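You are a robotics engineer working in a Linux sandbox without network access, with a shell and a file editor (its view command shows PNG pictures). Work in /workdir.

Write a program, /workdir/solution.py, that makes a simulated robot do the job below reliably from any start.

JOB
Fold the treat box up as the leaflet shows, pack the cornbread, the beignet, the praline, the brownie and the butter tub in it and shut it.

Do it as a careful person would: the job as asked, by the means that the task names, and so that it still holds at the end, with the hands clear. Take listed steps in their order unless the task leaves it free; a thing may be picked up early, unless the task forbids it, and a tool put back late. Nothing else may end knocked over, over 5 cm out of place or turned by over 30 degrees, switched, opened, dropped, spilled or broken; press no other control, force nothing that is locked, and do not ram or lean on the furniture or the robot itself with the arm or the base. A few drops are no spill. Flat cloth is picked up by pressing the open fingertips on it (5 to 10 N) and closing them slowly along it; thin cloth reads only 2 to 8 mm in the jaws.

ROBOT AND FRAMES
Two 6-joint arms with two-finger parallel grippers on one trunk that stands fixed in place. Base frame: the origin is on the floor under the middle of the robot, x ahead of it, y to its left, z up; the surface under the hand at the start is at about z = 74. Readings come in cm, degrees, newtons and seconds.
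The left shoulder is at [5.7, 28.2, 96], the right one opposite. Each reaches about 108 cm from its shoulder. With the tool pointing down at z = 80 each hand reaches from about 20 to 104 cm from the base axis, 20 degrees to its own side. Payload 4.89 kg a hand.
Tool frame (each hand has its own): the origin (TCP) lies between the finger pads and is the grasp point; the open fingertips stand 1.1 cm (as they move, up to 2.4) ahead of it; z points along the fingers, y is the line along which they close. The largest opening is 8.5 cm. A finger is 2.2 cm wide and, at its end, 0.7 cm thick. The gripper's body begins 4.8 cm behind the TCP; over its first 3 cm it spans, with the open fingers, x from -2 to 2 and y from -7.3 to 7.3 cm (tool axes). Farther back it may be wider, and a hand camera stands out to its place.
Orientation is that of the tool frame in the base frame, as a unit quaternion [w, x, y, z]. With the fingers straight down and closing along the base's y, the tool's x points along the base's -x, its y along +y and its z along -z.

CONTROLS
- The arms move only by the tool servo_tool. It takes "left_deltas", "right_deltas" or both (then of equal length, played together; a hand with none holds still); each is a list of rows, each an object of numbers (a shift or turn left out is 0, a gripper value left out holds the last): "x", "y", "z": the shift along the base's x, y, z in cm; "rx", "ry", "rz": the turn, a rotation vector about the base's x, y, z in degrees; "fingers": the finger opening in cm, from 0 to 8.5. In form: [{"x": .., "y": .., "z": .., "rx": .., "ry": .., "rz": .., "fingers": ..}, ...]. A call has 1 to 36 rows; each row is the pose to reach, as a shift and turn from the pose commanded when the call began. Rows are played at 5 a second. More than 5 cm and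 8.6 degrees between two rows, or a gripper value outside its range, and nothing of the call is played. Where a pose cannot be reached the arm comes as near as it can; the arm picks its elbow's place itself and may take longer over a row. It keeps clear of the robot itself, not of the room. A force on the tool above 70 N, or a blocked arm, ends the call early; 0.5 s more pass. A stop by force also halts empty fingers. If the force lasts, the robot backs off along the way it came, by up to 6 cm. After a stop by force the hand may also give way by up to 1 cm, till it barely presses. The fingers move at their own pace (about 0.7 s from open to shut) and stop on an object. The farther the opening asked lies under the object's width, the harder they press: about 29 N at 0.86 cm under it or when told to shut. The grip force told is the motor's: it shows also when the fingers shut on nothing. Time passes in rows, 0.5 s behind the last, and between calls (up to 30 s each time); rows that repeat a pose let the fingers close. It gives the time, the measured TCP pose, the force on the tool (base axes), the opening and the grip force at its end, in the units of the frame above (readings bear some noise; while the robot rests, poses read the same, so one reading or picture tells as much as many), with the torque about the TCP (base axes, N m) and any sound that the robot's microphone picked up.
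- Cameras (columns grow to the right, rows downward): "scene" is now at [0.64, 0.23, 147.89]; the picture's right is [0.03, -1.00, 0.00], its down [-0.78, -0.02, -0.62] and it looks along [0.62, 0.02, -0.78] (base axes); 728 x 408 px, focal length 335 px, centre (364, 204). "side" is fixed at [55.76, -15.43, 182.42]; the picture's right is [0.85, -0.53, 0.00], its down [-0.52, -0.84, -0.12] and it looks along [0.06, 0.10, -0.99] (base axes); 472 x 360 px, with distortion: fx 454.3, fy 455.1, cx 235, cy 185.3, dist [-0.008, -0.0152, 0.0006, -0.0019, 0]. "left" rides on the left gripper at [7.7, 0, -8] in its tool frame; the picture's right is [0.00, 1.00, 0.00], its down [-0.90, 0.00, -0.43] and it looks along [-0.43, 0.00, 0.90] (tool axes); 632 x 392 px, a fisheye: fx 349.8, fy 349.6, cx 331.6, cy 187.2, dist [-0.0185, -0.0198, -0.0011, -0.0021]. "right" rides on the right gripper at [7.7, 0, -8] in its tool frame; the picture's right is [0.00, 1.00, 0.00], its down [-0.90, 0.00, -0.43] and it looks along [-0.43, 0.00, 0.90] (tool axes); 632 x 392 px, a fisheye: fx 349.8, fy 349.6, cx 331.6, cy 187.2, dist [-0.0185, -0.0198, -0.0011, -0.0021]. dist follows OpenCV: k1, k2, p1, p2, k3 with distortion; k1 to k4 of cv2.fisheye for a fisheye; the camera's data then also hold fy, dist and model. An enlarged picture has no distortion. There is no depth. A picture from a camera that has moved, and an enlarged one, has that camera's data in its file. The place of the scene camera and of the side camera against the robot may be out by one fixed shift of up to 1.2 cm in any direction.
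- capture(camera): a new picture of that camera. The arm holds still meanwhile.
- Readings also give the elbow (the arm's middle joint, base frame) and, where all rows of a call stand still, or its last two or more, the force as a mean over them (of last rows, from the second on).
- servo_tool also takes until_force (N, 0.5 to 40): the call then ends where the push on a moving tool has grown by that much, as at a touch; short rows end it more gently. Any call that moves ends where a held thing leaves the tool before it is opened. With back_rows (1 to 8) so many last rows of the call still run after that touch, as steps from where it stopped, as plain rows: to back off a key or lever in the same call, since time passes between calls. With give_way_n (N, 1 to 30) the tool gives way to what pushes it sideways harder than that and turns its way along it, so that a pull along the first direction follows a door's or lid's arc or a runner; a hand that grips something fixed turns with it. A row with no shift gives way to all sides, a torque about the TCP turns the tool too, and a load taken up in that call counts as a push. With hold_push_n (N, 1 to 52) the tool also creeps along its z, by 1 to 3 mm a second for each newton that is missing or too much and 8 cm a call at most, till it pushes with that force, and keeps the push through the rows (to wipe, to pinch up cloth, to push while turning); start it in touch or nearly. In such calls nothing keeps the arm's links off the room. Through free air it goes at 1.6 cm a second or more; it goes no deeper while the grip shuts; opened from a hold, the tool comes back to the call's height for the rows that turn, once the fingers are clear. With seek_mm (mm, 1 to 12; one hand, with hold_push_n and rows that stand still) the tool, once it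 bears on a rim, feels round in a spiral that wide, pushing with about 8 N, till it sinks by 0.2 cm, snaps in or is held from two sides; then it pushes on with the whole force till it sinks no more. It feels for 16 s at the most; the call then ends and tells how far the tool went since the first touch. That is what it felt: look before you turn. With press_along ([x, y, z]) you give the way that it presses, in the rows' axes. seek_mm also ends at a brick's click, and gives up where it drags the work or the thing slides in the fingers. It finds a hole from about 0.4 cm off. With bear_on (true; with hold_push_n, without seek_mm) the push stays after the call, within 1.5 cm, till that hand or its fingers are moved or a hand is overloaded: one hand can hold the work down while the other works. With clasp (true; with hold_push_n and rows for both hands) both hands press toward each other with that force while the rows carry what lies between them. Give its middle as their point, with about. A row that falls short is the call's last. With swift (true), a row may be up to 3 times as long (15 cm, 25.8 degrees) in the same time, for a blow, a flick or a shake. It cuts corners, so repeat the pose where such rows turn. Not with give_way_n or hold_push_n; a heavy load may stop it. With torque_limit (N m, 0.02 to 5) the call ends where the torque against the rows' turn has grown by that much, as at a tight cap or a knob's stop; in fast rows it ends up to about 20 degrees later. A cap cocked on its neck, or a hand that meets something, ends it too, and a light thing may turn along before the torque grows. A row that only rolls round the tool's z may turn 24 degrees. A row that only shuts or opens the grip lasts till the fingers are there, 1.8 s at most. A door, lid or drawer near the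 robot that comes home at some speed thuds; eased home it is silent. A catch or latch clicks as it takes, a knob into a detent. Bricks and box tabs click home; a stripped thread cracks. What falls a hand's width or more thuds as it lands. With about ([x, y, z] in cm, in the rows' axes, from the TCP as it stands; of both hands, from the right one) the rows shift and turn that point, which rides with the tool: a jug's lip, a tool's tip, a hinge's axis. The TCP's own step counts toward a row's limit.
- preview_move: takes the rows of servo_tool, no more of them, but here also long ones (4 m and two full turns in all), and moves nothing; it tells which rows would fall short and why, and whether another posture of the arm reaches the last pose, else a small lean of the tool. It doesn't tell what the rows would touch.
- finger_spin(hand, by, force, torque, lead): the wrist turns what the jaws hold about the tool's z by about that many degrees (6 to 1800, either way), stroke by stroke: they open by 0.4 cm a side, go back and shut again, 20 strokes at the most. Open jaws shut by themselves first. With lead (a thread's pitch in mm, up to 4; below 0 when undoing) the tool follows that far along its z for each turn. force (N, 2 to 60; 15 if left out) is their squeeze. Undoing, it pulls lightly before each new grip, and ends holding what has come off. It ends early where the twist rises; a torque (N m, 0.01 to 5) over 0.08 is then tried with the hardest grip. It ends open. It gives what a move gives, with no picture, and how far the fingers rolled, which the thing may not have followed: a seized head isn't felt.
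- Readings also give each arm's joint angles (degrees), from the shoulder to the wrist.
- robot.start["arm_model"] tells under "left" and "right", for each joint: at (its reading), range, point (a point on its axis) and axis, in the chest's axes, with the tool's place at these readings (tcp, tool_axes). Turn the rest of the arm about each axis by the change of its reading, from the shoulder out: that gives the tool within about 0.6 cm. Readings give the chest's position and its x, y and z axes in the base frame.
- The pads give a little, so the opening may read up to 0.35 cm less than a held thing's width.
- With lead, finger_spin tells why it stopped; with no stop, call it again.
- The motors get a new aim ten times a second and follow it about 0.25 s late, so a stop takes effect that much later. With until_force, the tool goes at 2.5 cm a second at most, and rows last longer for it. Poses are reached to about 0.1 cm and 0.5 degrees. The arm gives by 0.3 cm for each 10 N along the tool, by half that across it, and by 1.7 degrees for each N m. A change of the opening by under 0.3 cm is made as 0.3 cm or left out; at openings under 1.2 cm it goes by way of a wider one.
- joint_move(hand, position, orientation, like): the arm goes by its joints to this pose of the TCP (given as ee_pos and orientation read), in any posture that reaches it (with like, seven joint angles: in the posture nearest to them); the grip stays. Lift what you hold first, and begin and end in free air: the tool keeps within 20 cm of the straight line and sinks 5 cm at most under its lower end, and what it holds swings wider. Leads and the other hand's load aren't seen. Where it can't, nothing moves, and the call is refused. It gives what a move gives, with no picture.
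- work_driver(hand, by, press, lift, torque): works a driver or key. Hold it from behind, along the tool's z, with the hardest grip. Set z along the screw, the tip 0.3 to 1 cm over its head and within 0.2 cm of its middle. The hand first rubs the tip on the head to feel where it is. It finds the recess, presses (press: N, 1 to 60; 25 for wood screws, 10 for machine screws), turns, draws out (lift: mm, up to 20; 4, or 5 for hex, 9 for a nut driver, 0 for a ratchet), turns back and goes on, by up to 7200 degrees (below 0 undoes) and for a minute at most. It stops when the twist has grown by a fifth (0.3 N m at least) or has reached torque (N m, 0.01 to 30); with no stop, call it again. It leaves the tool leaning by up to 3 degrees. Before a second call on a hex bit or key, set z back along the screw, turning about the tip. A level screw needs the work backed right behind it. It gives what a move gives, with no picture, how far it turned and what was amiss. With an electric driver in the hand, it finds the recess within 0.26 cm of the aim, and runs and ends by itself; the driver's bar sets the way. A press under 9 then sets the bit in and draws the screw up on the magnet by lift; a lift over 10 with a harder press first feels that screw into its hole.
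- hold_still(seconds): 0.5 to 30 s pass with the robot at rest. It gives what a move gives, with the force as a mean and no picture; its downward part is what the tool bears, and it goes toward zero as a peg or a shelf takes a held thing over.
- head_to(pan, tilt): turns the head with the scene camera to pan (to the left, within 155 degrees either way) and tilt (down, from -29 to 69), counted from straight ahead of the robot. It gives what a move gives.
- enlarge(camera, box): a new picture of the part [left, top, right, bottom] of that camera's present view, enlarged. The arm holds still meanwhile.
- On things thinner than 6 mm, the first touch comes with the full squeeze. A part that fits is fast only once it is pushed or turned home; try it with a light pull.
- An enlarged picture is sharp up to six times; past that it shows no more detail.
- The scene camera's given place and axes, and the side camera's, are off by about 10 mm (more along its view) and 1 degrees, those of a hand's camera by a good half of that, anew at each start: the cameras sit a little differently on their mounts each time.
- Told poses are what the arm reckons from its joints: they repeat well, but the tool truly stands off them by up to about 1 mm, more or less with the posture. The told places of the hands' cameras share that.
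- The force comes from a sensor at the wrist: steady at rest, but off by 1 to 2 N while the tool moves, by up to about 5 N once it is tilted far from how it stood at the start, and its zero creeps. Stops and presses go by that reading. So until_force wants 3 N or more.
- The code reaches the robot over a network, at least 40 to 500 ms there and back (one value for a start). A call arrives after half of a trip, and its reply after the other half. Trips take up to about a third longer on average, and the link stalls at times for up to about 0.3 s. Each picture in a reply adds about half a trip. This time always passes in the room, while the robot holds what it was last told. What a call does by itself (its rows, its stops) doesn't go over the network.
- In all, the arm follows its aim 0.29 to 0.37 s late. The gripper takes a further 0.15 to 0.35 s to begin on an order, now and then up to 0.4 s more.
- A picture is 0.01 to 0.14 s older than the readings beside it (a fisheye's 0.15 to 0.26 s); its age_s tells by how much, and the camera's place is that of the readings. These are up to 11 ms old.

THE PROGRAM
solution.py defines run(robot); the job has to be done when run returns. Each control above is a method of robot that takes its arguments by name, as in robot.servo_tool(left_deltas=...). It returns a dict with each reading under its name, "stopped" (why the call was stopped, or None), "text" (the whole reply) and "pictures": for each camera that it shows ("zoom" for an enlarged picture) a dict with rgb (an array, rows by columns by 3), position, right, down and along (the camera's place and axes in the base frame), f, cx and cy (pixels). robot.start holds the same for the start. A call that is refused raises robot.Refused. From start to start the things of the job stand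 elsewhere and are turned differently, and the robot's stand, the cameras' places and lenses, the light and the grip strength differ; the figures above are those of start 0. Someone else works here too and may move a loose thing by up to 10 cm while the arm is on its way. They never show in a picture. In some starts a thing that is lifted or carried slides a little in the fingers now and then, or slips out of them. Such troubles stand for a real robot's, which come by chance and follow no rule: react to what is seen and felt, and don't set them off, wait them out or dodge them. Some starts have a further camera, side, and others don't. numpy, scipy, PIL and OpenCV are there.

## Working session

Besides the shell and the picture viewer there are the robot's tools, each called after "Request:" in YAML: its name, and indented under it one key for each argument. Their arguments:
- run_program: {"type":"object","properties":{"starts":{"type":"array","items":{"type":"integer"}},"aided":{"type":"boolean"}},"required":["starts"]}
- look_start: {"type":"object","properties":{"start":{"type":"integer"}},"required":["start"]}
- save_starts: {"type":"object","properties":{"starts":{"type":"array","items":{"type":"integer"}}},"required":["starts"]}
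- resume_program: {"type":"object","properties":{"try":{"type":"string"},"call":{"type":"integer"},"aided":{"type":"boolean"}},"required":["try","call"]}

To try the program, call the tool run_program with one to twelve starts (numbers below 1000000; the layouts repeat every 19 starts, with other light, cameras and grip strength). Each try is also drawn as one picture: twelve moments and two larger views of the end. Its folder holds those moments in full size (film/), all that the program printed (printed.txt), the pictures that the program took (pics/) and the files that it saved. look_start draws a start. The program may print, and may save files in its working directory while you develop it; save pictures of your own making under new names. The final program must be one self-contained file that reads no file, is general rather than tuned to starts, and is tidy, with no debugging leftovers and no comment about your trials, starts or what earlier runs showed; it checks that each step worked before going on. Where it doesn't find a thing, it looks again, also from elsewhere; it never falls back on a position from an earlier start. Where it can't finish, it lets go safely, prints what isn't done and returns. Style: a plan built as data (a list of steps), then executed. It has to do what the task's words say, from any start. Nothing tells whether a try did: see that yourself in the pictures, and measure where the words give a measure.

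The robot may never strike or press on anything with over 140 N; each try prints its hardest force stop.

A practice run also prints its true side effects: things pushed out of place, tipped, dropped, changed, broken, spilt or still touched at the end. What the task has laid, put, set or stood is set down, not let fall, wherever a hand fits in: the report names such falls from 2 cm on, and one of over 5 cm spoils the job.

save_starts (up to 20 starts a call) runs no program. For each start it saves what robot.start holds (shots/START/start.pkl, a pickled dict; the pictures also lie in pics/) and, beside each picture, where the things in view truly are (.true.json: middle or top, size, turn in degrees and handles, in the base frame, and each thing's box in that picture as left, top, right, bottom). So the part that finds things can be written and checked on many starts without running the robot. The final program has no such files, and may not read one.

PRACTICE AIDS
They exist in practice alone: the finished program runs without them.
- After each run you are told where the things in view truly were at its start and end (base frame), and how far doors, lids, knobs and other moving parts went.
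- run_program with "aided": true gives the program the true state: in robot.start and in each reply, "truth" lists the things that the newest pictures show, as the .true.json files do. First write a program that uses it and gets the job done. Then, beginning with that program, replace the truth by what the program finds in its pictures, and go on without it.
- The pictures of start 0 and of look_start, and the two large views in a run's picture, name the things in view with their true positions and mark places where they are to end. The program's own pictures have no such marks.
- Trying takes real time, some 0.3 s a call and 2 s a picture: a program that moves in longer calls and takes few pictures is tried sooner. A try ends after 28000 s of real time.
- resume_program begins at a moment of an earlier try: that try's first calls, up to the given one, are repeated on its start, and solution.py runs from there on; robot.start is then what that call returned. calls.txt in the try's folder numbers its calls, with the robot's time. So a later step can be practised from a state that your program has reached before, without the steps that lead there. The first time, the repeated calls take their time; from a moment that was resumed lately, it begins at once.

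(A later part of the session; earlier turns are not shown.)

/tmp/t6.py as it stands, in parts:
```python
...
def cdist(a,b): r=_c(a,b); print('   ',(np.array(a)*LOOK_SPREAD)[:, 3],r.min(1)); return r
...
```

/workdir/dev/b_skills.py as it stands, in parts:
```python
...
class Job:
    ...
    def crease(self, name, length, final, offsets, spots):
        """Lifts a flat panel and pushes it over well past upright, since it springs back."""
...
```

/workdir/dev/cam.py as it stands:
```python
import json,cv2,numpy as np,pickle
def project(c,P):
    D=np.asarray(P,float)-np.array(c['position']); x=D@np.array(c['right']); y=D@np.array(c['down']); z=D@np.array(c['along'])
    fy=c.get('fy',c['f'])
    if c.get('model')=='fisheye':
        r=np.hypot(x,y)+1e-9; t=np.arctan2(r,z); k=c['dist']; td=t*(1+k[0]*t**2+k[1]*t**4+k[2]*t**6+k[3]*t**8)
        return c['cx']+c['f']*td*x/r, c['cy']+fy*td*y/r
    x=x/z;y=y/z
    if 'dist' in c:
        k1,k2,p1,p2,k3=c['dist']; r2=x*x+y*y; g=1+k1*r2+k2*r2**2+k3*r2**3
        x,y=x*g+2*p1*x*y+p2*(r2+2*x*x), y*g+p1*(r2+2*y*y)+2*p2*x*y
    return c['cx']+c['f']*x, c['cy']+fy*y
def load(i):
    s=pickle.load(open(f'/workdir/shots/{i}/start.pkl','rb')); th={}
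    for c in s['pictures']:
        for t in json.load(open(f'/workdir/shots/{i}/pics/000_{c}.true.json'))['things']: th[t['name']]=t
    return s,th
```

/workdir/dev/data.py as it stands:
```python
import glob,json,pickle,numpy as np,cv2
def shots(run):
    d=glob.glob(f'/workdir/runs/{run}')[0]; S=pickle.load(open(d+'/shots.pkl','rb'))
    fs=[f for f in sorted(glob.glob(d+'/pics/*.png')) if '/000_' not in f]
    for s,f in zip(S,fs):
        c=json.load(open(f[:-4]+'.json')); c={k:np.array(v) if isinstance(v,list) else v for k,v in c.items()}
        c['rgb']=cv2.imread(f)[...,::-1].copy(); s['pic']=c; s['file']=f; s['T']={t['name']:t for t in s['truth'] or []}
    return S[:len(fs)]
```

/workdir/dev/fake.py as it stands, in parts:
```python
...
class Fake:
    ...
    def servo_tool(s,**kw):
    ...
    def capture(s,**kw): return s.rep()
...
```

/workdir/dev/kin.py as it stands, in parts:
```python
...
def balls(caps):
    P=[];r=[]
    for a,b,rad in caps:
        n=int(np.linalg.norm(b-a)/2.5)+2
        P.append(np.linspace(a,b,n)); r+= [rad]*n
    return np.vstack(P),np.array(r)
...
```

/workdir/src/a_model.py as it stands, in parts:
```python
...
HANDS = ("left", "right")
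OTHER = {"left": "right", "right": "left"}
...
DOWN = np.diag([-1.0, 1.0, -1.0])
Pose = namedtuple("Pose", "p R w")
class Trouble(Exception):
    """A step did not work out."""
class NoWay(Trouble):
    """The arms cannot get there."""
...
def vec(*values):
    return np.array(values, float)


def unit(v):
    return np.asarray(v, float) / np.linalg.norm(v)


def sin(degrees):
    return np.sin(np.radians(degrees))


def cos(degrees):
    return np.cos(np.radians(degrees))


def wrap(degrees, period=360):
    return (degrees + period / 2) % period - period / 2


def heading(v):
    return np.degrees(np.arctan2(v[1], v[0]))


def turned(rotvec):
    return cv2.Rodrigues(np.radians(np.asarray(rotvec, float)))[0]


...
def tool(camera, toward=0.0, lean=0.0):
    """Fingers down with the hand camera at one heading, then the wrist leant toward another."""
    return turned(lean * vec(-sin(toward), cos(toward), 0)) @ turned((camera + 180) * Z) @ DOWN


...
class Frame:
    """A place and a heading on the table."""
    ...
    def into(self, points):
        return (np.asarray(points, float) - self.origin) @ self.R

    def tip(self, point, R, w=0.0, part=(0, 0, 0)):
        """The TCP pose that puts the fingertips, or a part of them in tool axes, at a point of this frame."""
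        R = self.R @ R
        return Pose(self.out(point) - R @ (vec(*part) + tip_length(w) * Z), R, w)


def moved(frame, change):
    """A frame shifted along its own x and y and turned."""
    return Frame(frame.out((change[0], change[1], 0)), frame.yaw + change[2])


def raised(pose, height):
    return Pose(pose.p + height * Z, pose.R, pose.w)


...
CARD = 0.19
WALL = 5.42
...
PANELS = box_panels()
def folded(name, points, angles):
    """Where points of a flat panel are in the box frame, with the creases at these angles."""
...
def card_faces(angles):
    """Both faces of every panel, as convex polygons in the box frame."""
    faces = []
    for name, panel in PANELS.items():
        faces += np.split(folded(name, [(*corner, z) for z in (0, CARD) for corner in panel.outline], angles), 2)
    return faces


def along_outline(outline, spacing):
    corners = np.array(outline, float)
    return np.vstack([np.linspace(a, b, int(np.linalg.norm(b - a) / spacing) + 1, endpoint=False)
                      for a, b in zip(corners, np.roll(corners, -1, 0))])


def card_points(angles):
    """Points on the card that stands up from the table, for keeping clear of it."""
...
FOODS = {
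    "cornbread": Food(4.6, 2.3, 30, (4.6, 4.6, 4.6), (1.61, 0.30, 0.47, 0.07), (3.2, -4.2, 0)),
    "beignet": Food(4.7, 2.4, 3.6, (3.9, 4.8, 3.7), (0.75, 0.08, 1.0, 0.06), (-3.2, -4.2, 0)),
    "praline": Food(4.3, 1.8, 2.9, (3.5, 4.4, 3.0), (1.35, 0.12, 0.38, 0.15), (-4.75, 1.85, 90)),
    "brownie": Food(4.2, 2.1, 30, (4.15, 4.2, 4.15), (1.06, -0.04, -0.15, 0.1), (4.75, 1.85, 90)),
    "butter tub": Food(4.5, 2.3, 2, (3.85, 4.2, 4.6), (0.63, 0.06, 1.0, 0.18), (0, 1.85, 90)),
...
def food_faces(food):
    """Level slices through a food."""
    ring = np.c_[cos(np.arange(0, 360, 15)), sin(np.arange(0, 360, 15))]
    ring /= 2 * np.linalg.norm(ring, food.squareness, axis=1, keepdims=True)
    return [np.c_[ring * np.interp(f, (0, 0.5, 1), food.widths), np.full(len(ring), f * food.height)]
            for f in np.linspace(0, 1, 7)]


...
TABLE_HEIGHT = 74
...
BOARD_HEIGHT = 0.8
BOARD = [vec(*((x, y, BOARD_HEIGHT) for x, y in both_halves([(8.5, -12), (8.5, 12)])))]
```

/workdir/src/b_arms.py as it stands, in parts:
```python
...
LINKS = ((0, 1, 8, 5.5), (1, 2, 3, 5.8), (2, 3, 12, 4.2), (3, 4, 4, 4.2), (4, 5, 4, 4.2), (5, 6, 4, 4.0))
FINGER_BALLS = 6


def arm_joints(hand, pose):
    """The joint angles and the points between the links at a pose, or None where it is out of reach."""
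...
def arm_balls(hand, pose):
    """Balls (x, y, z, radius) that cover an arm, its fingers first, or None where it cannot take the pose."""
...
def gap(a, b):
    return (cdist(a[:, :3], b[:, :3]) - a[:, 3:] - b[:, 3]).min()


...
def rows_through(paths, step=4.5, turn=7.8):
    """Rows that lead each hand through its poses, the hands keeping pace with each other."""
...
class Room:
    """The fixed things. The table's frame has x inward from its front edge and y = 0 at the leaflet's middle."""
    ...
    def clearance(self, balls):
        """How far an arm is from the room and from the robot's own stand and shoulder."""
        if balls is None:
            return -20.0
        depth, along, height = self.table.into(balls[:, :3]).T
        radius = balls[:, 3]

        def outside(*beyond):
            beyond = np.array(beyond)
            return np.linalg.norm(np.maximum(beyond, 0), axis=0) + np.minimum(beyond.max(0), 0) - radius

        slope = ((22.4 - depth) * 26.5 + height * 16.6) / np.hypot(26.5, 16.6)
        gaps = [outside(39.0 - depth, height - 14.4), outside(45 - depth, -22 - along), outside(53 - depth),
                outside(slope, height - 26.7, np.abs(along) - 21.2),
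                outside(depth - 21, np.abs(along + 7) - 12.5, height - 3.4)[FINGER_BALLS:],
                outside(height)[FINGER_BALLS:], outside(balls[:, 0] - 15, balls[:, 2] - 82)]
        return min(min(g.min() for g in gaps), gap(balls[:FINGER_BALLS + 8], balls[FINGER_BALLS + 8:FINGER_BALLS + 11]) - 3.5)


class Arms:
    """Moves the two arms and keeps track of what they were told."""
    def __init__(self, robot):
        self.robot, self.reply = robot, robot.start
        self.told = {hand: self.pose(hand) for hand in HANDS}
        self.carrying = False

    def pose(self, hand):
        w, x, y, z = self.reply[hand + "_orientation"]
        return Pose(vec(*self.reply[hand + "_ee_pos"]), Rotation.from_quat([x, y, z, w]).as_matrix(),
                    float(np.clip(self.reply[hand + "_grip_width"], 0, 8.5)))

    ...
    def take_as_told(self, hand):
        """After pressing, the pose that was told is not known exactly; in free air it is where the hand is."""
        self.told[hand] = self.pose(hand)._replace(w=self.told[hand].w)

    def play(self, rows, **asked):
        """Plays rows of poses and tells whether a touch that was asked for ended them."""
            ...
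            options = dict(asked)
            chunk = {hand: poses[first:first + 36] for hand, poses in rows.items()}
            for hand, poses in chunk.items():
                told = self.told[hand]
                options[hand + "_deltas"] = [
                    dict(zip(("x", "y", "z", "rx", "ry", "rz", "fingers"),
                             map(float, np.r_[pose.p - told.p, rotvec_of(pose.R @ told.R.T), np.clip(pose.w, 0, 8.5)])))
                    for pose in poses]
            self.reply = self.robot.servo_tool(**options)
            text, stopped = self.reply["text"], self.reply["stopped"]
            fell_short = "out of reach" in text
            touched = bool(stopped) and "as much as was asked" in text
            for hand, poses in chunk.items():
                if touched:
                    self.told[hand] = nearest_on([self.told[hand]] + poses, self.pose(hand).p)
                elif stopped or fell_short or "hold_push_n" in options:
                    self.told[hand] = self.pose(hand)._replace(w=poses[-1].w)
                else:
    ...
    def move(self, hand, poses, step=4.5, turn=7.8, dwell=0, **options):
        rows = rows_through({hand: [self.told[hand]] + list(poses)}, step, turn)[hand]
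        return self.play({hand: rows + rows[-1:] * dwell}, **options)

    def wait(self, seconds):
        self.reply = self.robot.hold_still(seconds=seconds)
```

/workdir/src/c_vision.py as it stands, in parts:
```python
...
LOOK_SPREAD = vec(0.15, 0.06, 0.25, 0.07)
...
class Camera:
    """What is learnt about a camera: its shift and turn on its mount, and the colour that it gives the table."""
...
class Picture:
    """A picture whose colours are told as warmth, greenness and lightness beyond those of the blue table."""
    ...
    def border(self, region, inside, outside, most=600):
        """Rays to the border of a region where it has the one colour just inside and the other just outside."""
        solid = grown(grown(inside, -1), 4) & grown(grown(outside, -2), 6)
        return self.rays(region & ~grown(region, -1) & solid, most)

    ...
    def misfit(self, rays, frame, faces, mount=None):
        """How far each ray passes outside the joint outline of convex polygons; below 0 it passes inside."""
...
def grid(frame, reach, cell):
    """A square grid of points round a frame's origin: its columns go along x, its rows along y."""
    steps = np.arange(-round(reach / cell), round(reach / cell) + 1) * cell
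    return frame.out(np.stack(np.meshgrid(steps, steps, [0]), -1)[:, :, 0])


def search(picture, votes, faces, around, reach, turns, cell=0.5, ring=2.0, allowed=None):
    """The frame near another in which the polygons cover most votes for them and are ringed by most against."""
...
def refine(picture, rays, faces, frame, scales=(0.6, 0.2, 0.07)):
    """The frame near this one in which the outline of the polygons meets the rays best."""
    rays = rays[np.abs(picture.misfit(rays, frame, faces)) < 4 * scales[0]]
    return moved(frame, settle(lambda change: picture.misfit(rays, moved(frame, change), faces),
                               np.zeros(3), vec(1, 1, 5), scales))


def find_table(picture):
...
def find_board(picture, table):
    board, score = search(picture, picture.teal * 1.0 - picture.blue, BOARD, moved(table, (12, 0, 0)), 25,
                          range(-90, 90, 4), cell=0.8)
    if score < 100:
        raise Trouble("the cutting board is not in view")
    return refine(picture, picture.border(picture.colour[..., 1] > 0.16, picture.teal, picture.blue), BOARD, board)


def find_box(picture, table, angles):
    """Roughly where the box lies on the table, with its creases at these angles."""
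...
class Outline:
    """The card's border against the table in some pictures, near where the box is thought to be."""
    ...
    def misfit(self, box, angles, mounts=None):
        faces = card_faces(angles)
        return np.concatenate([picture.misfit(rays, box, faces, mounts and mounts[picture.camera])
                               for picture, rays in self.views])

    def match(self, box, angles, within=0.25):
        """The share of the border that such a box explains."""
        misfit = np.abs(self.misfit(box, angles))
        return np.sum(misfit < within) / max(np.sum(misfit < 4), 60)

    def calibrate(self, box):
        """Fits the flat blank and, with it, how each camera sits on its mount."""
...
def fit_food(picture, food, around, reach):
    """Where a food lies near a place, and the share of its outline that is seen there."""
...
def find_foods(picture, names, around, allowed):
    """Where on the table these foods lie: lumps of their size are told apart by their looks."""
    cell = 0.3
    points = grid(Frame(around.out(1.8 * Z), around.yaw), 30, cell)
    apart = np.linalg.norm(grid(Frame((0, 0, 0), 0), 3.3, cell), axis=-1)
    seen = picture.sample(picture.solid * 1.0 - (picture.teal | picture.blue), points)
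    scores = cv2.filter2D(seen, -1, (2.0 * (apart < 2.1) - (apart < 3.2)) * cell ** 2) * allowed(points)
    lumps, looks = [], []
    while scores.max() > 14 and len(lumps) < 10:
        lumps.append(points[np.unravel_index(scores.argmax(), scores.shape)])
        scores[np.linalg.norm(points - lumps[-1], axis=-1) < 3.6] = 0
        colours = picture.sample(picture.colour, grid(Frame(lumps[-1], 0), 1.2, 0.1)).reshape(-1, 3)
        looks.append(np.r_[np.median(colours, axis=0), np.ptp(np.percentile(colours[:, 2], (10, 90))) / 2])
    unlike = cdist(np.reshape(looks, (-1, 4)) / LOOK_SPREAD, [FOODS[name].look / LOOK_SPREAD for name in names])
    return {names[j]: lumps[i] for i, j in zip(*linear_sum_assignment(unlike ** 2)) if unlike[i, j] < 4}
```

View /tmp/a.png

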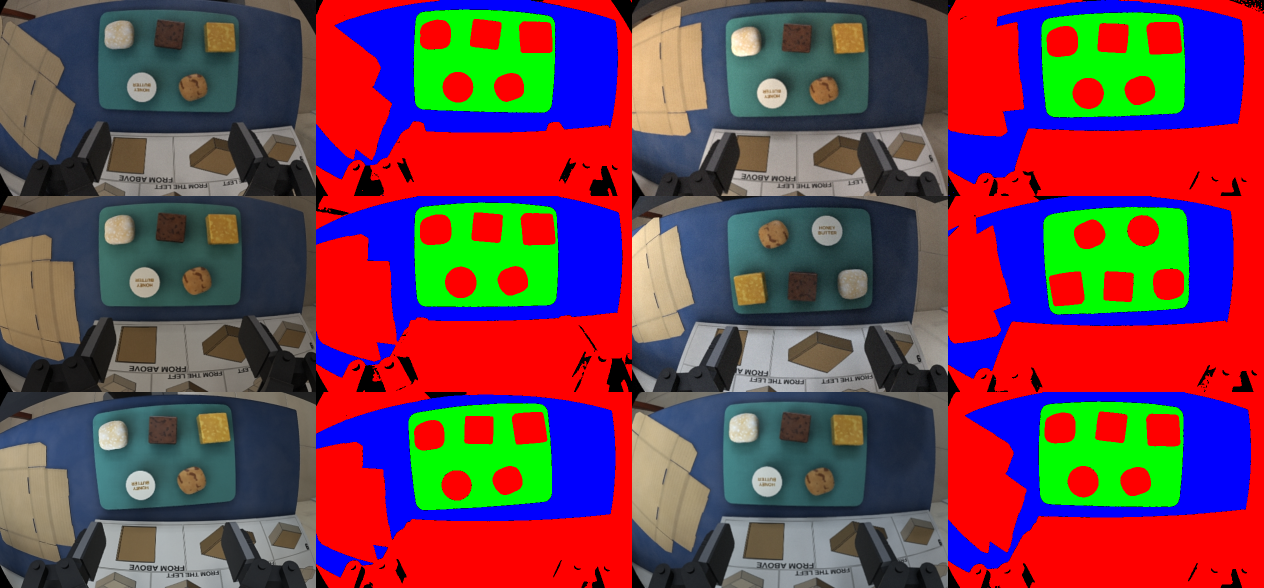

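```bash
cd /workdir; python3 - <<'E'
s=open('src/c_vision.py').read()
s=s.replace("grid(Frame((0, 0, 0), 0), 3.3, cell)","grid(Frame((0, 0, 0), 0), 3.9, cell)")
s=s.replace("(2.0 * (apart < 2.1) - (apart < 3.2)) * cell ** 2","(1.0 * (apart < 2.2) - (np.abs(apart - 3.3) < 0.4)) * cell ** 2")
s=s.replace("scores.max() > 14","scores.max() > 16")
open('src/c_vision.py','w').write(s)
E
sed -i 's/^if 1:/if 0:/' /tmp/t6.py; OMP_NUM_THREADS=1 python3 /tmp/t6.py
```

```text
    [0.18 0.06 0.16 0.08 0.06 0.02] [0.74 0.57 0.77 0.55 0.45 2.52]
0 ['butt [0.1  0.06]-8 1.00', 'beig [-0.07  0.03]1 1.00', 'pral [0.09 0.01]-1 1.00', 'brow [0.05 0.1 ]-0 1.00', 'corn [0.1  0.11]-2 1.00'] 0.2
   ['corn [ 0.1 -0. ]-1 1.00', 'beig [0.02 0.08]2 1.00', 'pral [0.07 0.07]4 1.00', 'butt [0.1  0.07]-8 1.00', 'brow [0.06 0.1 ]-1 1.00']
    [0.17 0.06 0.16 0.08 0.06 0.03] [0.53 0.47 0.49 0.55 0.4  2.11]
2 ['butt [-0.19  0.07]34 1.00', 'beig [-0.14  0.19]0 1.00', 'pral [-0.09  0.14]-0 1.00', 'brow [-0.08  0.11]1 1.00', 'corn [0.04 0.17]-0 1.00'] 0.1
   ['corn [-0.11  0.08]-0 1.00', 'beig [-0.11  0.06]3 1.00', 'pral [-0.12  0.21]4 1.00', 'butt [-0.18  0.04]35 1.00', 'brow [-0.1  -0.11]-1 0.72']
    [0.19 0.06 0.2  0.11 0.06 0.01] [0.71 0.6  1.12 1.34 0.77 2.39]
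5 ['butt [ 0.02 -0.04]35 1.00', 'beig [-0.01 -0.06]0 1.00', 'pral [0.03 0.03]0 1.00', 'brow [0.05 0.03]-0 1.00', 'corn [0.11 0.11]-1 1.00'] 0.1
   ['corn [0.12 0.04]-1 1.00', 'beig [ 0.09 -0.01]1 1.00', 'pral [0.   0.08]3 1.00', 'butt [ 0.03 -0.04]-37 1.00', 'brow [0.1  0.03]-1 1.00']
    [0.18 0.07 0.16 0.1  0.07 0.03] [1.08 1.53 0.16 0.9  0.53 1.5 ]
8 ['butt [0.11 0.04]-3 1.00', 'pral [0.08 0.04]0 1.00', 'brow [0.09 0.07]-0 1.00', 'corn [0.11 0.1 ]-1 1.00', 'beig [-31.91  11.88]7 0.47'] 0.2
   ['corn [0.16 0.09]-0 1.00', 'beig [-33.27   9.71]-11 0.00', 'pral [0.13 0.1 ]-7 0.92']
    [0.19 0.06 0.08 0.18 0.06 0.02 0.01] [0.4  0.34 0.5  0.54 0.63 1.93 1.58]
12 ['butt [ 0.08 -0.04]1 1.00', 'beig [-0.   -0.11]2 1.00', 'brow [ 0.05 -0.06]1 1.00', 'pral [ 0.04 -0.02]0 1.00', 'corn [ 0.06 -0.01]-0 1.00'] 0.2
   ['corn [ 0.08 -0.08]-0 1.00', 'beig [ 0.01 -0.1 ]2 1.00', 'pral [0.06 0.03]4 1.00', 'butt [ 0.07 -0.02]29 1.00', 'brow [ 0.07 -0.02]-0 1.00']
    [0.16 0.05 0.09 0.17 0.07 0.02 0.04 0.01] [0.72 0.87 0.61 0.45 0.68 2.58 2.27 2.13]
14 ['butt [0.19 0.01]38 1.00', 'beig [-0.01 -0.06]0 1.00', 'brow [0.03 0.09]-0 1.00', 'pral [0.1  0.04]-1 1.00', 'corn [0.06 0.16]-1 1.00'] 0.1
   ['corn [0.07 0.06]-1 0.72', 'beig [0.09 0.1 ]3 1.00', 'pral [-0.    0.13]3 1.00', 'butt [0.17 0.1 ]39 1.00', 'brow [0.12 0.19]-1 1.00']
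```

```bash
cd /workdir; python3 - <<'E'
s=open('src/c_vision.py').read()
s=s.replace('''        lumps.append(points[np.unravel_index(scores.argmax(), scores.shape)])
        scores[np.linalg.norm(points - lumps[-1], axis=-1) < 3.6] = 0
''','''        lumps.append(points[np.unravel_index(scores.argmax(), scores.shape)])
        doubts.append([max(0, 28 - scores.max()) / 5])
        scores[np.linalg.norm(points - lumps[-1], axis=-1) < 3.6] = 0
''').replace("lumps, looks = [], []","lumps, looks, doubts = [], [], []")
s=s.replace('''    unlike = cdist(np.reshape(looks, (-1, 4)) / LOOK_SPREAD, [FOODS[name].look / LOOK_SPREAD for name in names])
''','''    if not lumps:
        return {}
    unlike = np.hypot(cdist(looks / LOOK_SPREAD, [FOODS[name].look for name in names] / LOOK_SPREAD), doubts)
''').replace("unlike[i, j] < 4}","unlike[i, j] < 3.5}")
open('src/c_vision.py','w').write(s)

s=open('src/b_arms.py').read()
s=s.replace("FINGER_BALLS = 6\n","FINGER_BALLS, HAND_BALLS = 6, 14\n")
s=s.replace('''        return min(min(g.min() for g in gaps), gap(balls[:FINGER_BALLS + 8], balls[FINGER_BALLS + 8:FINGER_BALLS + 11]) - 3.5)''',
'''        return min(*(g.min() for g in gaps), gap(balls[:HAND_BALLS], balls[HAND_BALLS:HAND_BALLS + 3]) - 3.5)''')
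s=s.replace('''    return (cdist(a[:, :3], b[:, :3]) - a[:, 3:] - b[:, 3]).min()
''','''    """The room between two sets of balls; the second may be bare points."""
    return (cdist(a[:, :3], b[:, :3]) - a[:, 3:] - (b[:, 3] if b.shape[1] > 3 else 0)).min()
''')
s=s.replace('''        self.carrying = False
''','''        self.carrying, self.clicks = False, 0
''')
s=s.replace('''            self.reply = self.robot.servo_tool(**options)
''','''            self.take_in(self.robot.servo_tool(**options))
''')
s=s.replace('''        self.reply = self.robot.hold_still(seconds=seconds)''','''        self.take_in(self.robot.hold_still(seconds=seconds))''')
s=s.replace('''    def pose(self, hand):''','''    def take_in(self, reply):
        self.reply = reply
        self.clicks += sum(line.count("click") for line in reply["text"].splitlines() if "heard" in line)

    def pose(self, hand):''')
open('src/b_arms.py','w').write(s)
E
grep -h -o "heard[^\n]*" -r runs/04[345]*/printed.txt | sort | uniq -c; grep -n "heard" runs/045*/printed.txt; sed -n '/== 7/,/== 9/p' runs/045*/printed.txt | cut -c1-170; cat runs/045*/calls.txt | tail -3 | cut -c1-200
```

```text
232 545.4 s hold_still
233 545.4 s capture
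234 545.5 s enlarge
```

```bash
cd /workdir; grep -l "click" -r runs/*/printed.txt; grep -h -B3 -A1 "click" -r runs/*/printed.txt | cut -c1-200 | tail -40; cat runs/045*/printed.txt | cut -c1-200 | tail -40
```

```text
runs/036_start5/printed.txt
#206 t483 done box[0.1 0.2 0.1] 0/0 F [-2.   4.  18.9] [ 0.4 -0.2 -0.6]
== 13 shut_lid [] at call 206
  stance 2.0 right cam-90 lean8@-90 hold[0. 8.] cam90 lean25@90
#212 t500 up box[0.  0.  0.1] 0/0 iw=91 wt=88 F [-3.6  0.8 18.4] [ 0.5 -1.2 -0.1] heard: click, click
#213 t502 (90, 30) box[ 0.  -0.1  0.1] 0/0 F [-4.   0.6 18.8] [ 0.6 -0.8 -0.5]
== 11 fold_flap [] at call 177
  stance 2.0 right cam-90 lean13@90 hold[  0. -15.] cam60 lean25@60
#190 t439 lifted box[0.  0.  0.1] 0/0 fbe=90 flap=60 fs=91 fwg=100 nbe=91 ns=91 nw=99 F [-5.2  4.1 20.2] [ 1.6 -3.   1.6]
#192 t447 flap box[0.  0.  0.1] 0/0 flap=106 F [-5.   3.9 20.1] [ 1.5 -2.   0.1]
#193 t449 done box[0.  0.  0.1] 0/0 flap=61 F [-5.7  4.4 20.6] [ 1.2  0.  -0.7]
== 12 lift_lid [] at call 193
  stance 2.0 right cam180 lean26@-90 hold[0. 8.] cam90 lean25@90
#199 t464 gripped 0.21 box[0.1 0.  0.1] 0/0 flap=64 fw=90 iw=91 wt=88 F [-4.9  1.3 20.3] [0.1 0.4 0.4]
#200 t470 up box[0.1 0.  0.3] 0/2 flap=67 lid=38 F [-2.9  2.5 20.4] [ 0.4 -0.8 -1.1]
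#202 t476 done box[0.1 0.  0.1] 0/0 flap=61 lid=14 F [-2.2  0.9 19.8] [ 1.2 -0.5 -0.2]
== 13 raise_lid [] at call 202
  stance 2.0 right cam-90 lean30@-90 hold[-0.  8.] cam90 lean25@90
#205 t488 up box[0.1 0.  0.1] 0/0 bw=90 lid=48 F [-2.3  1.  19.3] [-0.2 -1.3  0.3]
#209 t497 rest box[0.1 0.  0.1] 0/0 lid=24 F [-2.4  1.3 18.9] [-0.3 -0.4 -1.1]
#209 t497 done box[0.1 0.  0.1] 0/0 F [-2.4  1.3 18.9] [-0.3 -0.4 -1.1]
== 14 shut_lid [] at call 209
  stance 2.0 right cam180 lean38@-90 hold[-0.  8.] cam90 lean25@90
#211 t506 up box[0.  0.  0.2] 0/0 lid=50 nfe=90 F [-2.3  0.9 18.9] [-0.3 -1.8 -0.4]
#213 t509 backed box[0.  0.4 0.1] 0/0 lid=57 F [-0.6  0.6 -0.2] [-0.4 -0.9  0.5]
#217 t512 (62, 66) box[0.  0.2 0.1] 0/0 flap=69 lid=62 F [-0.5  0.5  0.6] [-0.9 -0.6 -0.3]
#218 t514 (63, 78) box[0.  0.  0.1] 0/0 flap=76 lid=64 F [-0.4  1.5  0.8] [-0.7 -1.2 -0.3]
#219 t515 (64, 90) box[0.  0.  0.1] 0/0 flap=88 F [0.  1.9 1.1] [-0.6 -1.8 -0.4]
#220 t516 (66, 102) box[ 0.  -0.1  0.1] 0/0 flap=100 lid=67 F [-0.7  2.3  0.7] [-0.8 -2.1 -0.5]
#221 t518 (71, 105) box[ 0.  -0.1  0.1] 0/0 flap=104 lid=72 F [-1.2  1.9  0.8] [-0.7 -2.2 -0.4]
#222 t520 (76, 105) box[0.  0.  0.1] 0/0 lid=77 F [-0.6  2.1  0.7] [-0.7 -2.2 -0.6]
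#225 t522 let box[0.  0.3 0.1] 0/0 bw=87 flap=94 F [-0.7  0.5  0.2] [-0.6 -0.6  0. ]
#226 t524 76 box[0.  0.3 0.1] 0/0 lid=79 F [-0.6  0.1  0.9] [-0.6 -0.6 -0.2]
#227 t526 83 box[0.  0.3 0.1] 0/0 flap=92 lid=85 F [-0.7  0.3  0.8] [-0.6 -0.5 -0.1]
#228 t527 90.5 box[0.  0.3 0.1] 0/0 bw=88 flap=87 lid=93 F [-0.7  0.5  0.3] [-0.7 -0.7  0. ]
#230 t533 off box[0.  0.3 0.1] 0/0 F [-0.6  0.9 -0.4] [-0.6 -0.6 -0.1]
#231 t535 off box[0.  0.3 0.1] 0/0 F [-1.   0.5 -0.2] [-0.3 -0.7 -0.7]
#232 t545 done box[0.  0.3 0.1] 0/0 F [-1.1  0.2 -0.4] [-0.5 -0.4 -0.6]
```

```bash
cd /workdir; cat > src/d_job.py <<'E'


# ---------------------------------------------------------------- choosing and reaching poses

# A way for a hand to do its part: `at` gives its poses, `poses` are samples of them, the first one in free air.
Way = namedtuple("Way", "at poses handicap")
Stance = namedtuple("Stance", "room hand work hold")
ENOUGH = 2.0


def parked(hand):
    side = 1 if hand == "left" else -1
    return [Pose(vec(x, y * side, 108), DOWN, 8.5) for x, y in ((42, 34), (42, 48), (36, 60), (28, 40), (48, 20))]


def views(hand, point, turn=0, distances=(31, 25), slants=(0, 15, 30, 42)):
    """Poses from which a hand's camera looks at a point, the best first."""
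    shoulder = heading(vec(6, 42 if hand == "left" else -42, 0) - point)
    poses = []
    for aside, slant, distance in product((0, 30, -30, 60, -60), slants, distances):
        camera = shoulder + turn + aside
        R = tool(camera, camera, slant - 15)
        eye = point + distance * vec(sin(slant) * cos(camera), sin(slant) * sin(camera), cos(slant))
        poses.append(Pose(eye - R @ vec(7.7, 0, -8), R, 8.5))
    return poses


class Job:
    """The robot at work, with what it knows of the room, the box and the foods."""

    def __init__(self, robot):
        self.robot, self.arms = robot, Arms(robot)
        self.cameras = {"scene": Camera(1.5, 1), "left": Camera(0.6, 0.6), "right": Camera(0.6, 0.6)}
        self.room = self.board = self.box = self.holder = None
        self.angles, self.foods, self.packed = {}, {}, []

    def card(self, *shapes):
        """Points on the standing card as it is, and as it is with some creases at other angles."""
        return self.box.out(np.vstack([card_points({**self.angles, **shape}) for shape in shapes or [{}]]))

    def room_for(self, hand, poses):
        """The room that an arm has through some poses, and the balls that it fills."""
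        balls = [arm_balls(hand, pose) for pose in poses]
        room = min(map(self.room.clearance, balls))
        if room < -10 or np.ptp([arm_joints(hand, pose)[0][5] for pose in poses]) > 250:
            return -20.0, None
        return room, np.vstack(balls)

    def best_stance(self, works, holds, card):
        """The working hand and the ways of both hands that leave the most room."""
        best, best_score = Stance(-20.0, None, None, None), -20.0
        for hand in HANDS:
            holders = []
            for hold in holds:
                room, balls = self.room_for(OTHER[hand], hold.poses)
                if balls is not None:
                    room = min(room, gap(arm_balls(OTHER[hand], hold.poses[1])[:HAND_BALLS], card) + 1.2, ENOUGH)
                    holders.append((room, hold, balls))
            holders.sort(key=lambda holder: holder[1].handicap - holder[0])
            for work in works:
                room, balls = self.room_for(hand, work.poses)
                for hold_room, hold, hold_balls in holders:
                    handicap = work.handicap + hold.handicap
                    if min(room, hold_room) - handicap > best_score:
                        least = min(room, hold_room, gap(balls, hold_balls))
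                        if least - handicap > best_score:
                            best, best_score = Stance(least, hand, work, hold), least - handicap
        return best

    def clear_pose(self, hand, poses, others):
        """The first of the poses that is well clear of all, also of the other hand at some poses; else the clearest."""
        card = self.card()
        other = [arm_balls(OTHER[hand], pose) for pose in others]

        def room(pose):
            balls = arm_balls(hand, pose)
            if balls is None:
                return -20.0
            return min(3.5, self.room.clearance(balls), gap(balls, card), *(gap(balls, b) for b in other if b is not None))
        return max(poses, key=room)

    def route_room(self, rows, card, needed=-10.0):
        """The least room along rows of poses, a hand with none staying where it is."""
        balls = {hand: arm_balls(hand, self.arms.told[hand]) for hand in HANDS}
        least = np.inf
        for poses in zip(*rows.values()):
            for hand, pose in zip(rows, poses):
                balls[hand] = arm_balls(hand, pose)
                least = min(least, self.room.clearance(balls[hand]))
                if least < needed:
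                    return least
                least = min(least, gap(balls[hand][:HAND_BALLS], card))
            if all(b is not None for b in balls.values()):
                least = min(least, gap(*balls.values()))
        return least

    def travel(self, **goals):
        """Takes one or both hands to poses in free air by a way that is clear."""
        starts, card = self.arms.told, self.card()

        def ways(hand):
            a, b = starts[hand], goals[hand]
            outward = vec(0, 12 if hand == "left" else -12, 0)
            yield [a, b, b, b]
            for lift, shift in ((5, 0), (5, 1), (14, 0), (14, 1), (24, 0), (24, 1.7)):
                top = min(max(a.p[2], b.p[2]) + lift, 118)
                yield [a, *(end._replace(p=vec(*end.p[:2], top) + shift * outward) for end in (a, b)), b]
            yield [a, raised(a, 6), parked(hand)[0]._replace(w=a.w), raised(b, 6), b]

        def schedules(paths):
            yield paths
            for first in HANDS if len(paths) == 2 else ():
                early, late = paths[first], paths[OTHER[first]]
                yield {first: early[:-1] + early[-2:-1] * (len(late) - 2) + early[-1:],
                       OTHER[first]: late[:1] * (len(early) - 2) + late}

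        def length(paths):
            return sum(np.linalg.norm(b.p - a.p) * (1 + 0.1 * len(path)) for path in paths.values() for a, b in zip(path, path[1:]))

        at_ends = min(self.route_room({hand: [poses[hand]] for hand in goals}, card) for poses in (starts, goals))
        needed = np.clip(at_ends - 0.3, -1.5, 1.0)
        choices = [dict(zip(goals, paths)) for paths in product(*map(ways, goals))]
        for paths in sorted((paths for choice in choices for paths in schedules(choice)), key=length):
            rows = rows_through(paths)
            if self.route_room(rows, card, needed) >= needed:
                return self.arms.play(rows)
        raise NoWay("no clear way for the arms")

    def travel_alone(self, hand, poses):
        """Takes a hand to the first of some poses, and the other hand out of the way of all of them."""
        other = OTHER[hand]
        self.travel(**{hand: poses[0], other: self.clear_pose(other, parked(other), poses)})

    def touch_down(self, hand, pose):
        """Lowers a hand till it touches the card, which is due at this pose."""
        if self.arms.move(hand, [raised(pose, 1)], step=0.5, dwell=1, until_force=5):
            raise Trouble("something stands in the hand's way")
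        if not self.arms.move(hand, [raised(pose, -0.7)], step=0.3, until_force=4):
            raise Trouble("the hand found nothing to press on")

    def hold_down(self, hand, pose, force=20):
        self.holder = hand
        self.touch_down(hand, pose)
        self.arms.move(hand, [self.arms.told[hand]], dwell=3, hold_push_n=force, press_along=[0, 0, -1], bear_on=True)

    def let_go(self):
        """Lifts the holding hand off the card."""
        hand, self.holder = self.holder, None
        if hand:
            self.arms.move(hand, [raised(self.arms.told[hand], up) for up in (2, 7.5)], dwell=1)
            self.arms.take_as_told(hand)

    def back_off(self):
        """Opens any grip and lifts the hands clear, the holding one last."""
        for hand in sorted(HANDS, key=lambda hand: hand == self.holder):
            pose = self.arms.pose(hand)
            if pose.p[2] < TABLE_HEIGHT + 20:
                if pose.w > 0.15 and self.arms.reply[hand + "_finger_force"] > 1:
                    pose = pose._replace(w=pose.w + 1.5)
                    self.arms.move(hand, [pose], dwell=3)
                self.arms.move(hand, [raised(pose, 2), raised(pose, 9)], step=2, dwell=1)
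                self.arms.take_as_told(hand)
        self.holder = None

    # ------------------------------------------------------------ looking

    def picture(self, camera):
        return Picture(self.robot.capture(camera=camera)["pictures"][camera], self.cameras[camera])

    def look(self, **choices):
        """Pictures of the named hands, each from the first of its poses that is clear; another hand is parked."""
        goals = {}
        for hand in [*choices, *(hand for hand in HANDS if hand not in choices)]:
            goals[hand] = self.clear_pose(hand, choices.get(hand, []) + parked(hand), list(goals.values()))
        self.travel(**goals)
        self.arms.wait(0.5)
        return [self.picture(hand) for hand in choices]

    def inspect(self, unsure=()):
        """Looks at the box with both hands for its place and angles. If it is gone, the head camera looks for it."""
        self.let_go()
        for lost in (False, True):
            if lost:
                self.look()
                self.box = find_box(self.picture("scene"), self.room.table, self.angles)
            pictures = self.look(left=views("left", self.box.out((0, 10, 0))), right=views("right", self.box.out((0, -14, 0))))
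            outline = Outline(pictures, self.room.table, self.box, self.angles)
            box, angles = outline.fit(self.box, self.angles, list(self.angles) + list(unsure) if lost else unsure)
            if outline.match(box, angles) > 0.6:
                self.box, self.angles = box, angles
                return
        raise Trouble("the box is not seen clearly")

    def confirm_box(self):
        """Makes sure that the box has not been moved while the hands came."""
        outline = Outline([self.picture(hand) for hand in HANDS], self.room.table, self.box, self.angles)
        if outline.match(self.box, self.angles, 0.6) < 0.5 and np.sum(np.abs(outline.misfit(self.box, self.angles)) < 4) > 60:
            raise Trouble("the box has moved")
E
cat > src/e_steps.py <<'E'


# ---------------------------------------------------------------- the steps

class Step:
    """A step of the plan: attempt() acts, and review() looks at what came of it and tells whether it is done."""

    name = ""

    def attempt(self, job):
        raise NotImplementedError

    def review(self, job):
        raise NotImplementedError


class Survey(Step):
    name = "find the table, the cutting board and the blank"

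    def __init__(self):
        self.glances, self.found = [None, (-20, 55), (20, 55)], False

    def attempt(self, job):
        glance = self.glances.pop(0)
        if glance:
            job.arms.play(rows_through({hand: [pose, raised(pose, 5)] for hand, pose in job.arms.told.items()}))
            job.robot.head_to(pan=glance[0], tilt=glance[1])
        scene = job.picture("scene")
        job.room = Room(find_table(scene))
        job.box = find_box(scene, job.room.table, {})
        pictures = []
        for hand, ends in (("right", (-20, 10)), ("left", (10, -20))):
            for y, turn, distances in ((ends[0], 0, (31, 25)), (ends[1], 0, (31, 25)), (-6, 80, (36, 30)), (ends[0], -80, (22, 26))):
                pictures += job.look(**{hand: views(hand, job.box.out((0, y, 0)), turn, distances)})
        first = pictures[0]
        box, _ = search(first, first.card * 1.0 - first.blue, card_faces({}), job.box, 8, range(-8, 9, 2))
        box = refine(first, first.border(first.warm, first.card, first.blue), card_faces({}), box)
        outline = Outline(pictures + [scene], job.room.table, box, {})
        job.box = outline.calibrate(box)
        job.room = Room(find_table(scene))
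        job.board = find_board(scene, job.room.table)
        self.found = outline.match(job.box, {}) > 0.7

    def review(self, job):
        return self.found


class Slide(Step):
    """Slides the box to a place beside the cutting board where both arms have room for the folds that follow."""

    beside = 0

    def __init__(self, folds):
        self.folds, self.goal = folds, None

    def best_place(self, job):
        table = job.room.table
        board_edge = table.into(job.board.out(BOARD[0]))[:, 1].min()
        tried = []
        for depth, yaw, farther in ((17, 0, 0), (17, -10, 0), (19, 0, 0), (15.5, -10, 0), (17, 0, 5), (16.5, -20, 0), (19, 10, 0),
                                    (19, -10, 5), (21, 0, 0)):
            trial = copy(job)
            trial.box = moved(table, (depth, min(board_edge, -17) - self.beside - farther - 0.12 * abs(yaw), yaw))
            room = ENOUGH
            for fold in self.folds:
                room = min(room, fold.stance(trial).room)
                trial.angles = {**trial.angles, **fold.outcome}
            tried.append((room, trial.box))
            if room > 1:
                break
        return max(tried, key=lambda place: place[0])[1]

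    def attempt(self, job):
        self.goal = self.goal or self.best_place(job)

        def room(choice):
            hand, grip = choice
            poses = [raised(grip(frame), up) for frame in (job.box, self.goal) for up in (0, 7)]
            return min(job.room_for(hand, poses)[0], 2 * ENOUGH)

        choice = max(product(HANDS, self.grips()), key=room)
        if room(choice) < 0:
            raise NoWay("no hand reaches the box")
        hand, grip = choice
        job.travel_alone(hand, [raised(grip(frame), 7) for frame in (job.box, self.goal)])
        self.slide(job, hand, grip)

    def review(self, job):
        job.inspect()
        return bool(self.goal) and np.linalg.norm(job.box.origin - self.goal.origin) < 1.5 and abs(wrap(job.box.yaw - self.goal.yaw)) < 4


class SlideBlank(Slide):
    name, beside = "slide the blank to where both hands reach it", 22.5

    def grips(self):
        return [lambda frame, camera=camera, lean=lean: frame.tip((0, -6, CARD + 1.1 * sin(lean)), tool(camera, camera, lean), 8.5)
                for lean, camera in product((0, 15), (180, 90, -90, 0))]

    def slide(self, job, hand, grip):
        job.holder = hand
        job.touch_down(hand, grip(job.box))
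        job.arms.move(hand, [job.arms.told[hand]], dwell=2, hold_push_n=10, press_along=[0, 0, -1])
        end = grip(self.goal)
        job.arms.move(hand, [raised(end, job.arms.told[hand].p[2] - end.p[2])], step=0.8, turn=2.5, dwell=1,
                      hold_push_n=10, press_along=[0, 0, -1])
        job.box = self.goal


class SlideTray(Slide):
    name, beside = "slide the tray up to the cutting board", 12

    def grips(self):
        return [lambda frame, camera=camera, lean=lean: frame.tip((0, 7.22, 2.6), tool(camera, 180, lean), 2.6)
                for lean, camera in product((0, 15, -15), (0, 180))]

    def slide(self, job, hand, grip):
        job.confirm_box()
        job.arms.move(hand, [grip(job.box), grip(job.box)._replace(w=0.0)], step=2, dwell=4)
        job.arms.move(hand, [grip(self.goal)._replace(w=0.0)], step=1.5, turn=4, dwell=1)
        job.box = self.goal
        job.arms.move(hand, [grip(job.box)], dwell=4)
        job.arms.move(hand, [raised(grip(job.box), 7)], step=2)


def pressing(job, spots):
    """Ways to press two fingertips side by side on the flat card at one of these spots."""
    poses = [job.box.tip((*spot, CARD + 1.1 * sin(lean)), tool(toward + flip, toward, lean), 2.4)
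             for spot, toward, (lean, flip) in product(spots, range(0, 360, 30), ((12, 0), (25, 0), (25, 180), (38, 180)))]
    return [Way(None, [raised(pose, 7), pose], 0) for pose in poses]


def pressing_front_wall(job, x=0.0):
    poses = [job.box.tip((x, 8.0, 5.45), tool(camera, 90, 25), 2.4) for camera in (90, -90)]
    return [Way(None, [raised(pose, 7), pose], 0) for pose in poses]


class Fold(Step):
    """A step in which one hand holds the box down and the other works on it.

    The outcome gives the angles at which creases are due to rest after it, and accepted their bounds.
    """

    outcome, accepted, passes = {}, {}, ({},)

    def stance(self, job):
        return job.best_stance(self.works(job), self.holds(job), job.card(*self.passes))

    def attempt(self, job):
        stance = self.stance(job)
        if stance.room < -0.5:
            raise NoWay("no room for both hands")
        job.travel(**{stance.hand: stance.work.poses[0], OTHER[stance.hand]: stance.hold.poses[0]})
        job.hold_down(OTHER[stance.hand], stance.hold.poses[1])
        job.confirm_box()
        self.work(job, stance.hand, stance.work.at)
        job.angles.update(self.outcome)

    def review(self, job):
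        job.inspect(list(self.outcome))
        return all(least <= job.angles[name] <= most for name, (least, most) in self.accepted.items())


class EdgeLift(Fold):
    """A fold that begins by lifting a flat panel with the friction of shut fingers on its free edge.

    The poses are functions of (outward, height), counted from the panel's crease.
    """

    panel, length = "", 0.0

    def edge_pushes(self, job, offsets):
        """The fingers lean in over the card, so that their leading edge is the lowest; they straighten up as they go."""
        out = vec(*PANELS[self.panel].out, 0)
        inward = heading(-out)
        for offset, flip, last in product(offsets, (0, 180), (5, -8)):
            def at(outward, height, done=0.0, offset=offset, flip=flip, last=last):
                point = vec(*PANELS[self.panel].hinge, height) + offset * np.cross(Z, out) + outward * out
                return job.box.tip(point, tool(inward + flip, inward, 13 + (last - 13) * done), 0.0, (-1.1 if flip else 1.1, 0, 0))
            yield at, 0.3 * (last < 0)

    def feel_table(self, arms, hand, at):
        """Lowers the fingers outside the edge; returns the height at which they graze the table, and the idle force."""
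        outside = self.length + 0.7
        arms.move(hand, [at(outside, 2), at(outside, 0.6)], dwell=2)
        idle = arms.force(hand)
        if not arms.move(hand, [at(outside, -0.5)], step=0.12, until_force=3):
            return -0.3, idle
        return (arms.told[hand].p - at(0, 0).p)[2] + 0.03 * ((arms.force(hand) - idle)[2] - 0.8), idle

    def bear_on_edge(self, arms, hand, at, height, idle):
        """Creeps up to the edge till the fingers bear on it with about 7 N; returns how far out they are then."""
        outward, edge = unit(at(1, 0).p - at(0, 0).p), self.length
        arms.move(hand, [at(edge + 0.6, height), at(edge, height)], step=0.3, dwell=2)
        while edge > self.length - 1.2:
            push = (arms.force(hand) - idle) @ outward
            if push > 6:
                return edge
            edge -= np.clip((7.5 - push) * 0.045, 0.08, 0.3)
            arms.move(hand, [at(edge, height)], dwell=2)
        return None

    def lift(self, arms, hand, at, path, ajar):
        """Pries the panel up a little, so that it stays ajar, then leads its edge along a path from where it lay."""
        length = self.length
        if ajar:
            return arms.move(hand, [at(length + 0.7, 0.6)] + [at(length - 0.3 + out, up - 0.4) for out, up in path])
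        for _ in range(4):
            height, idle = self.feel_table(arms, hand, at)
            edge = self.bear_on_edge(arms, hand, at, height, idle)
            if edge is not None:
                rises = vec(0.07, 0.17, 0.35, 0.55, 0.78, 1, 1) * 1.15 * np.sqrt(length)
                pry = [at(edge - length + np.sqrt(length ** 2 - rise ** 2), height + rise) for rise in rises]
                arms.move(hand, pry + [at(length + 0.6, up) for up in (0.8 * rises[-1], 0.9, height + 0.2)])
                edge = self.bear_on_edge(arms, hand, at, height + 0.2, idle)
            if edge is not None:
                arms.move(hand, [at(edge + out, up - 0.4) for out, up in path], dwell=2)
                if np.linalg.norm(arms.force(hand) - idle) > 1.3:
                    return
            arms.move(hand, [raised(arms.told[hand], 1), at(length + 0.7, 4)])
        raise Trouble("the card's edge slips off the fingers")


class Crease(EdgeLift):
    """Lifts a flat panel and pushes it over well past where it is to stay, since it springs back."""

    def __init__(self, panel, length, final, accepted, offsets, spots):
        self.name = f"fold up the {panel}"
        self.panel, self.length, self.final, self.offsets, self.spots = panel, length, final, offsets, spots
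        self.outcome = {panel: 0.57 * final, **{name: -20 for name in PANELS if "ear" in name and PANELS[name].parent == panel}}
        self.accepted = {panel: accepted}
        self.passes = [{panel: angle} for angle in (100, 125, final)]

    def over(self, at, angles):
        radius = 0.76 * self.length
        return [at(radius * cos(a) + 0.09 * sin(a), 0.1 + radius * sin(a) - 0.09 * cos(a), min(1, (a - 55) / 70)) for a in angles]

    def works(self, job):
        return [Way(at, [at(self.length + 0.8, 8), at(self.length + 0.8, 0), *self.over(at, (90, self.final))], handicap)
                for at, handicap in self.edge_pushes(job, self.offsets)]

    def holds(self, job):
        return pressing(job, self.spots)

    def work(self, job, hand, at):
        arms, length, final = job.arms, self.length, self.final
        arc = [(length * (cos(a) - 1), length * sin(a)) for a in (10, 16, 23, 31, 39, 47, 55)]
        self.lift(arms, hand, at, arc, job.angles.get(self.panel, 0) > 18)
        arms.move(hand, self.over(at, [*np.arange(72, final - 18, 12), *np.linspace(final - 14, final, 5)]), dwell=2)
        arms.wait(5)
        arms.move(hand, self.over(at, (0.79 * final, 0.58 * final)) + [at(length * cos(0.56 * final) + 0.7, length + 2.5, 0.6)])


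def fold_side(side):
    inward = -2 if side == "far" else 2
    return Crease(f"{side} side", WALL, 162, (78, 125), (-4.5, 4.5, 0), [(inward, -4), (inward, 4)])


def fold_wing(side):
    inward = -2 if side == "far" else 2
    return Crease(f"{side} wing", 4.8, 170, (88, 125), (0, -2, 2), [(inward, y) for y in (-17, -20, -23)])


def fold_flap():
    return Crease("flap", 4.6, 108, (48, 80), (0, -4, 4), [(0, y) for y in (-15, -17, -19)])


class FoldEar(Fold):
    """Takes an ear loosely between the fingers, holds it nearly flat against its side and sets the side upright."""

    def __init__(self, side, end):
        panel = f"{side} {end} ear"
        self.name = f"fold in the {panel}"
        self.sx, self.sy = (1 if side == "far" else -1), (1 if end == "front" else -1)
        self.outcome, self.accepted = {panel: 88, f"{side} side": 90}, {panel: (55, 125), f"{side} side": (75, 110)}

    def works(self, job):
        ways = []
        for flip, lean in product((0, 180), (0, -12, 12)):
            def at(angle, up=0.0, w=0.7, flip=flip, lean=lean):
                ear = vec(-self.sx * sin(angle), self.sy * cos(angle), 0)
                return job.box.tip(vec(8.6 * self.sx, 7.23 * self.sy, 3.2 + up) + 4.7 * ear,
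                                   turned(lean * np.cross(Z, ear)) @ tool(heading(ear) + flip), w)
            ways.append(Way(at, [at(-10, 6, 5), at(-10, 0, 5), at(50), at(100), at(160), self.beside(job, at, 11.3, 4.2)], abs(lean) / 40))
        return ways

    def beside(self, job, at, x, z):
        return job.box.tip((self.sx * x, 5.5 * self.sy, z), job.box.R.T @ at(88).R, 0.7)

    def holds(self, job):
        sx, sy = self.sx, self.sy
        return pressing(job, [(0, -2 * sy), (0, -4 * sy), (-3 * sx, -2 * sy), (-4 * sx, 0)] + [(0, -11)] * (sy > 0))

    def work(self, job, hand, at):
        arms = job.arms
        arms.move(hand, [at(-10, 2, 5), at(-10, 0, 5), at(-10)], dwell=4)
        arms.move(hand, [at(a) for a in np.linspace(-2.5, 160, 22)], dwell=2)
        arms.wait(6)
        arms.move(hand, [at(a) for a in np.linspace(152.5, 90, 9)] + [at(90, 2), at(90, 4.5)], dwell=1)
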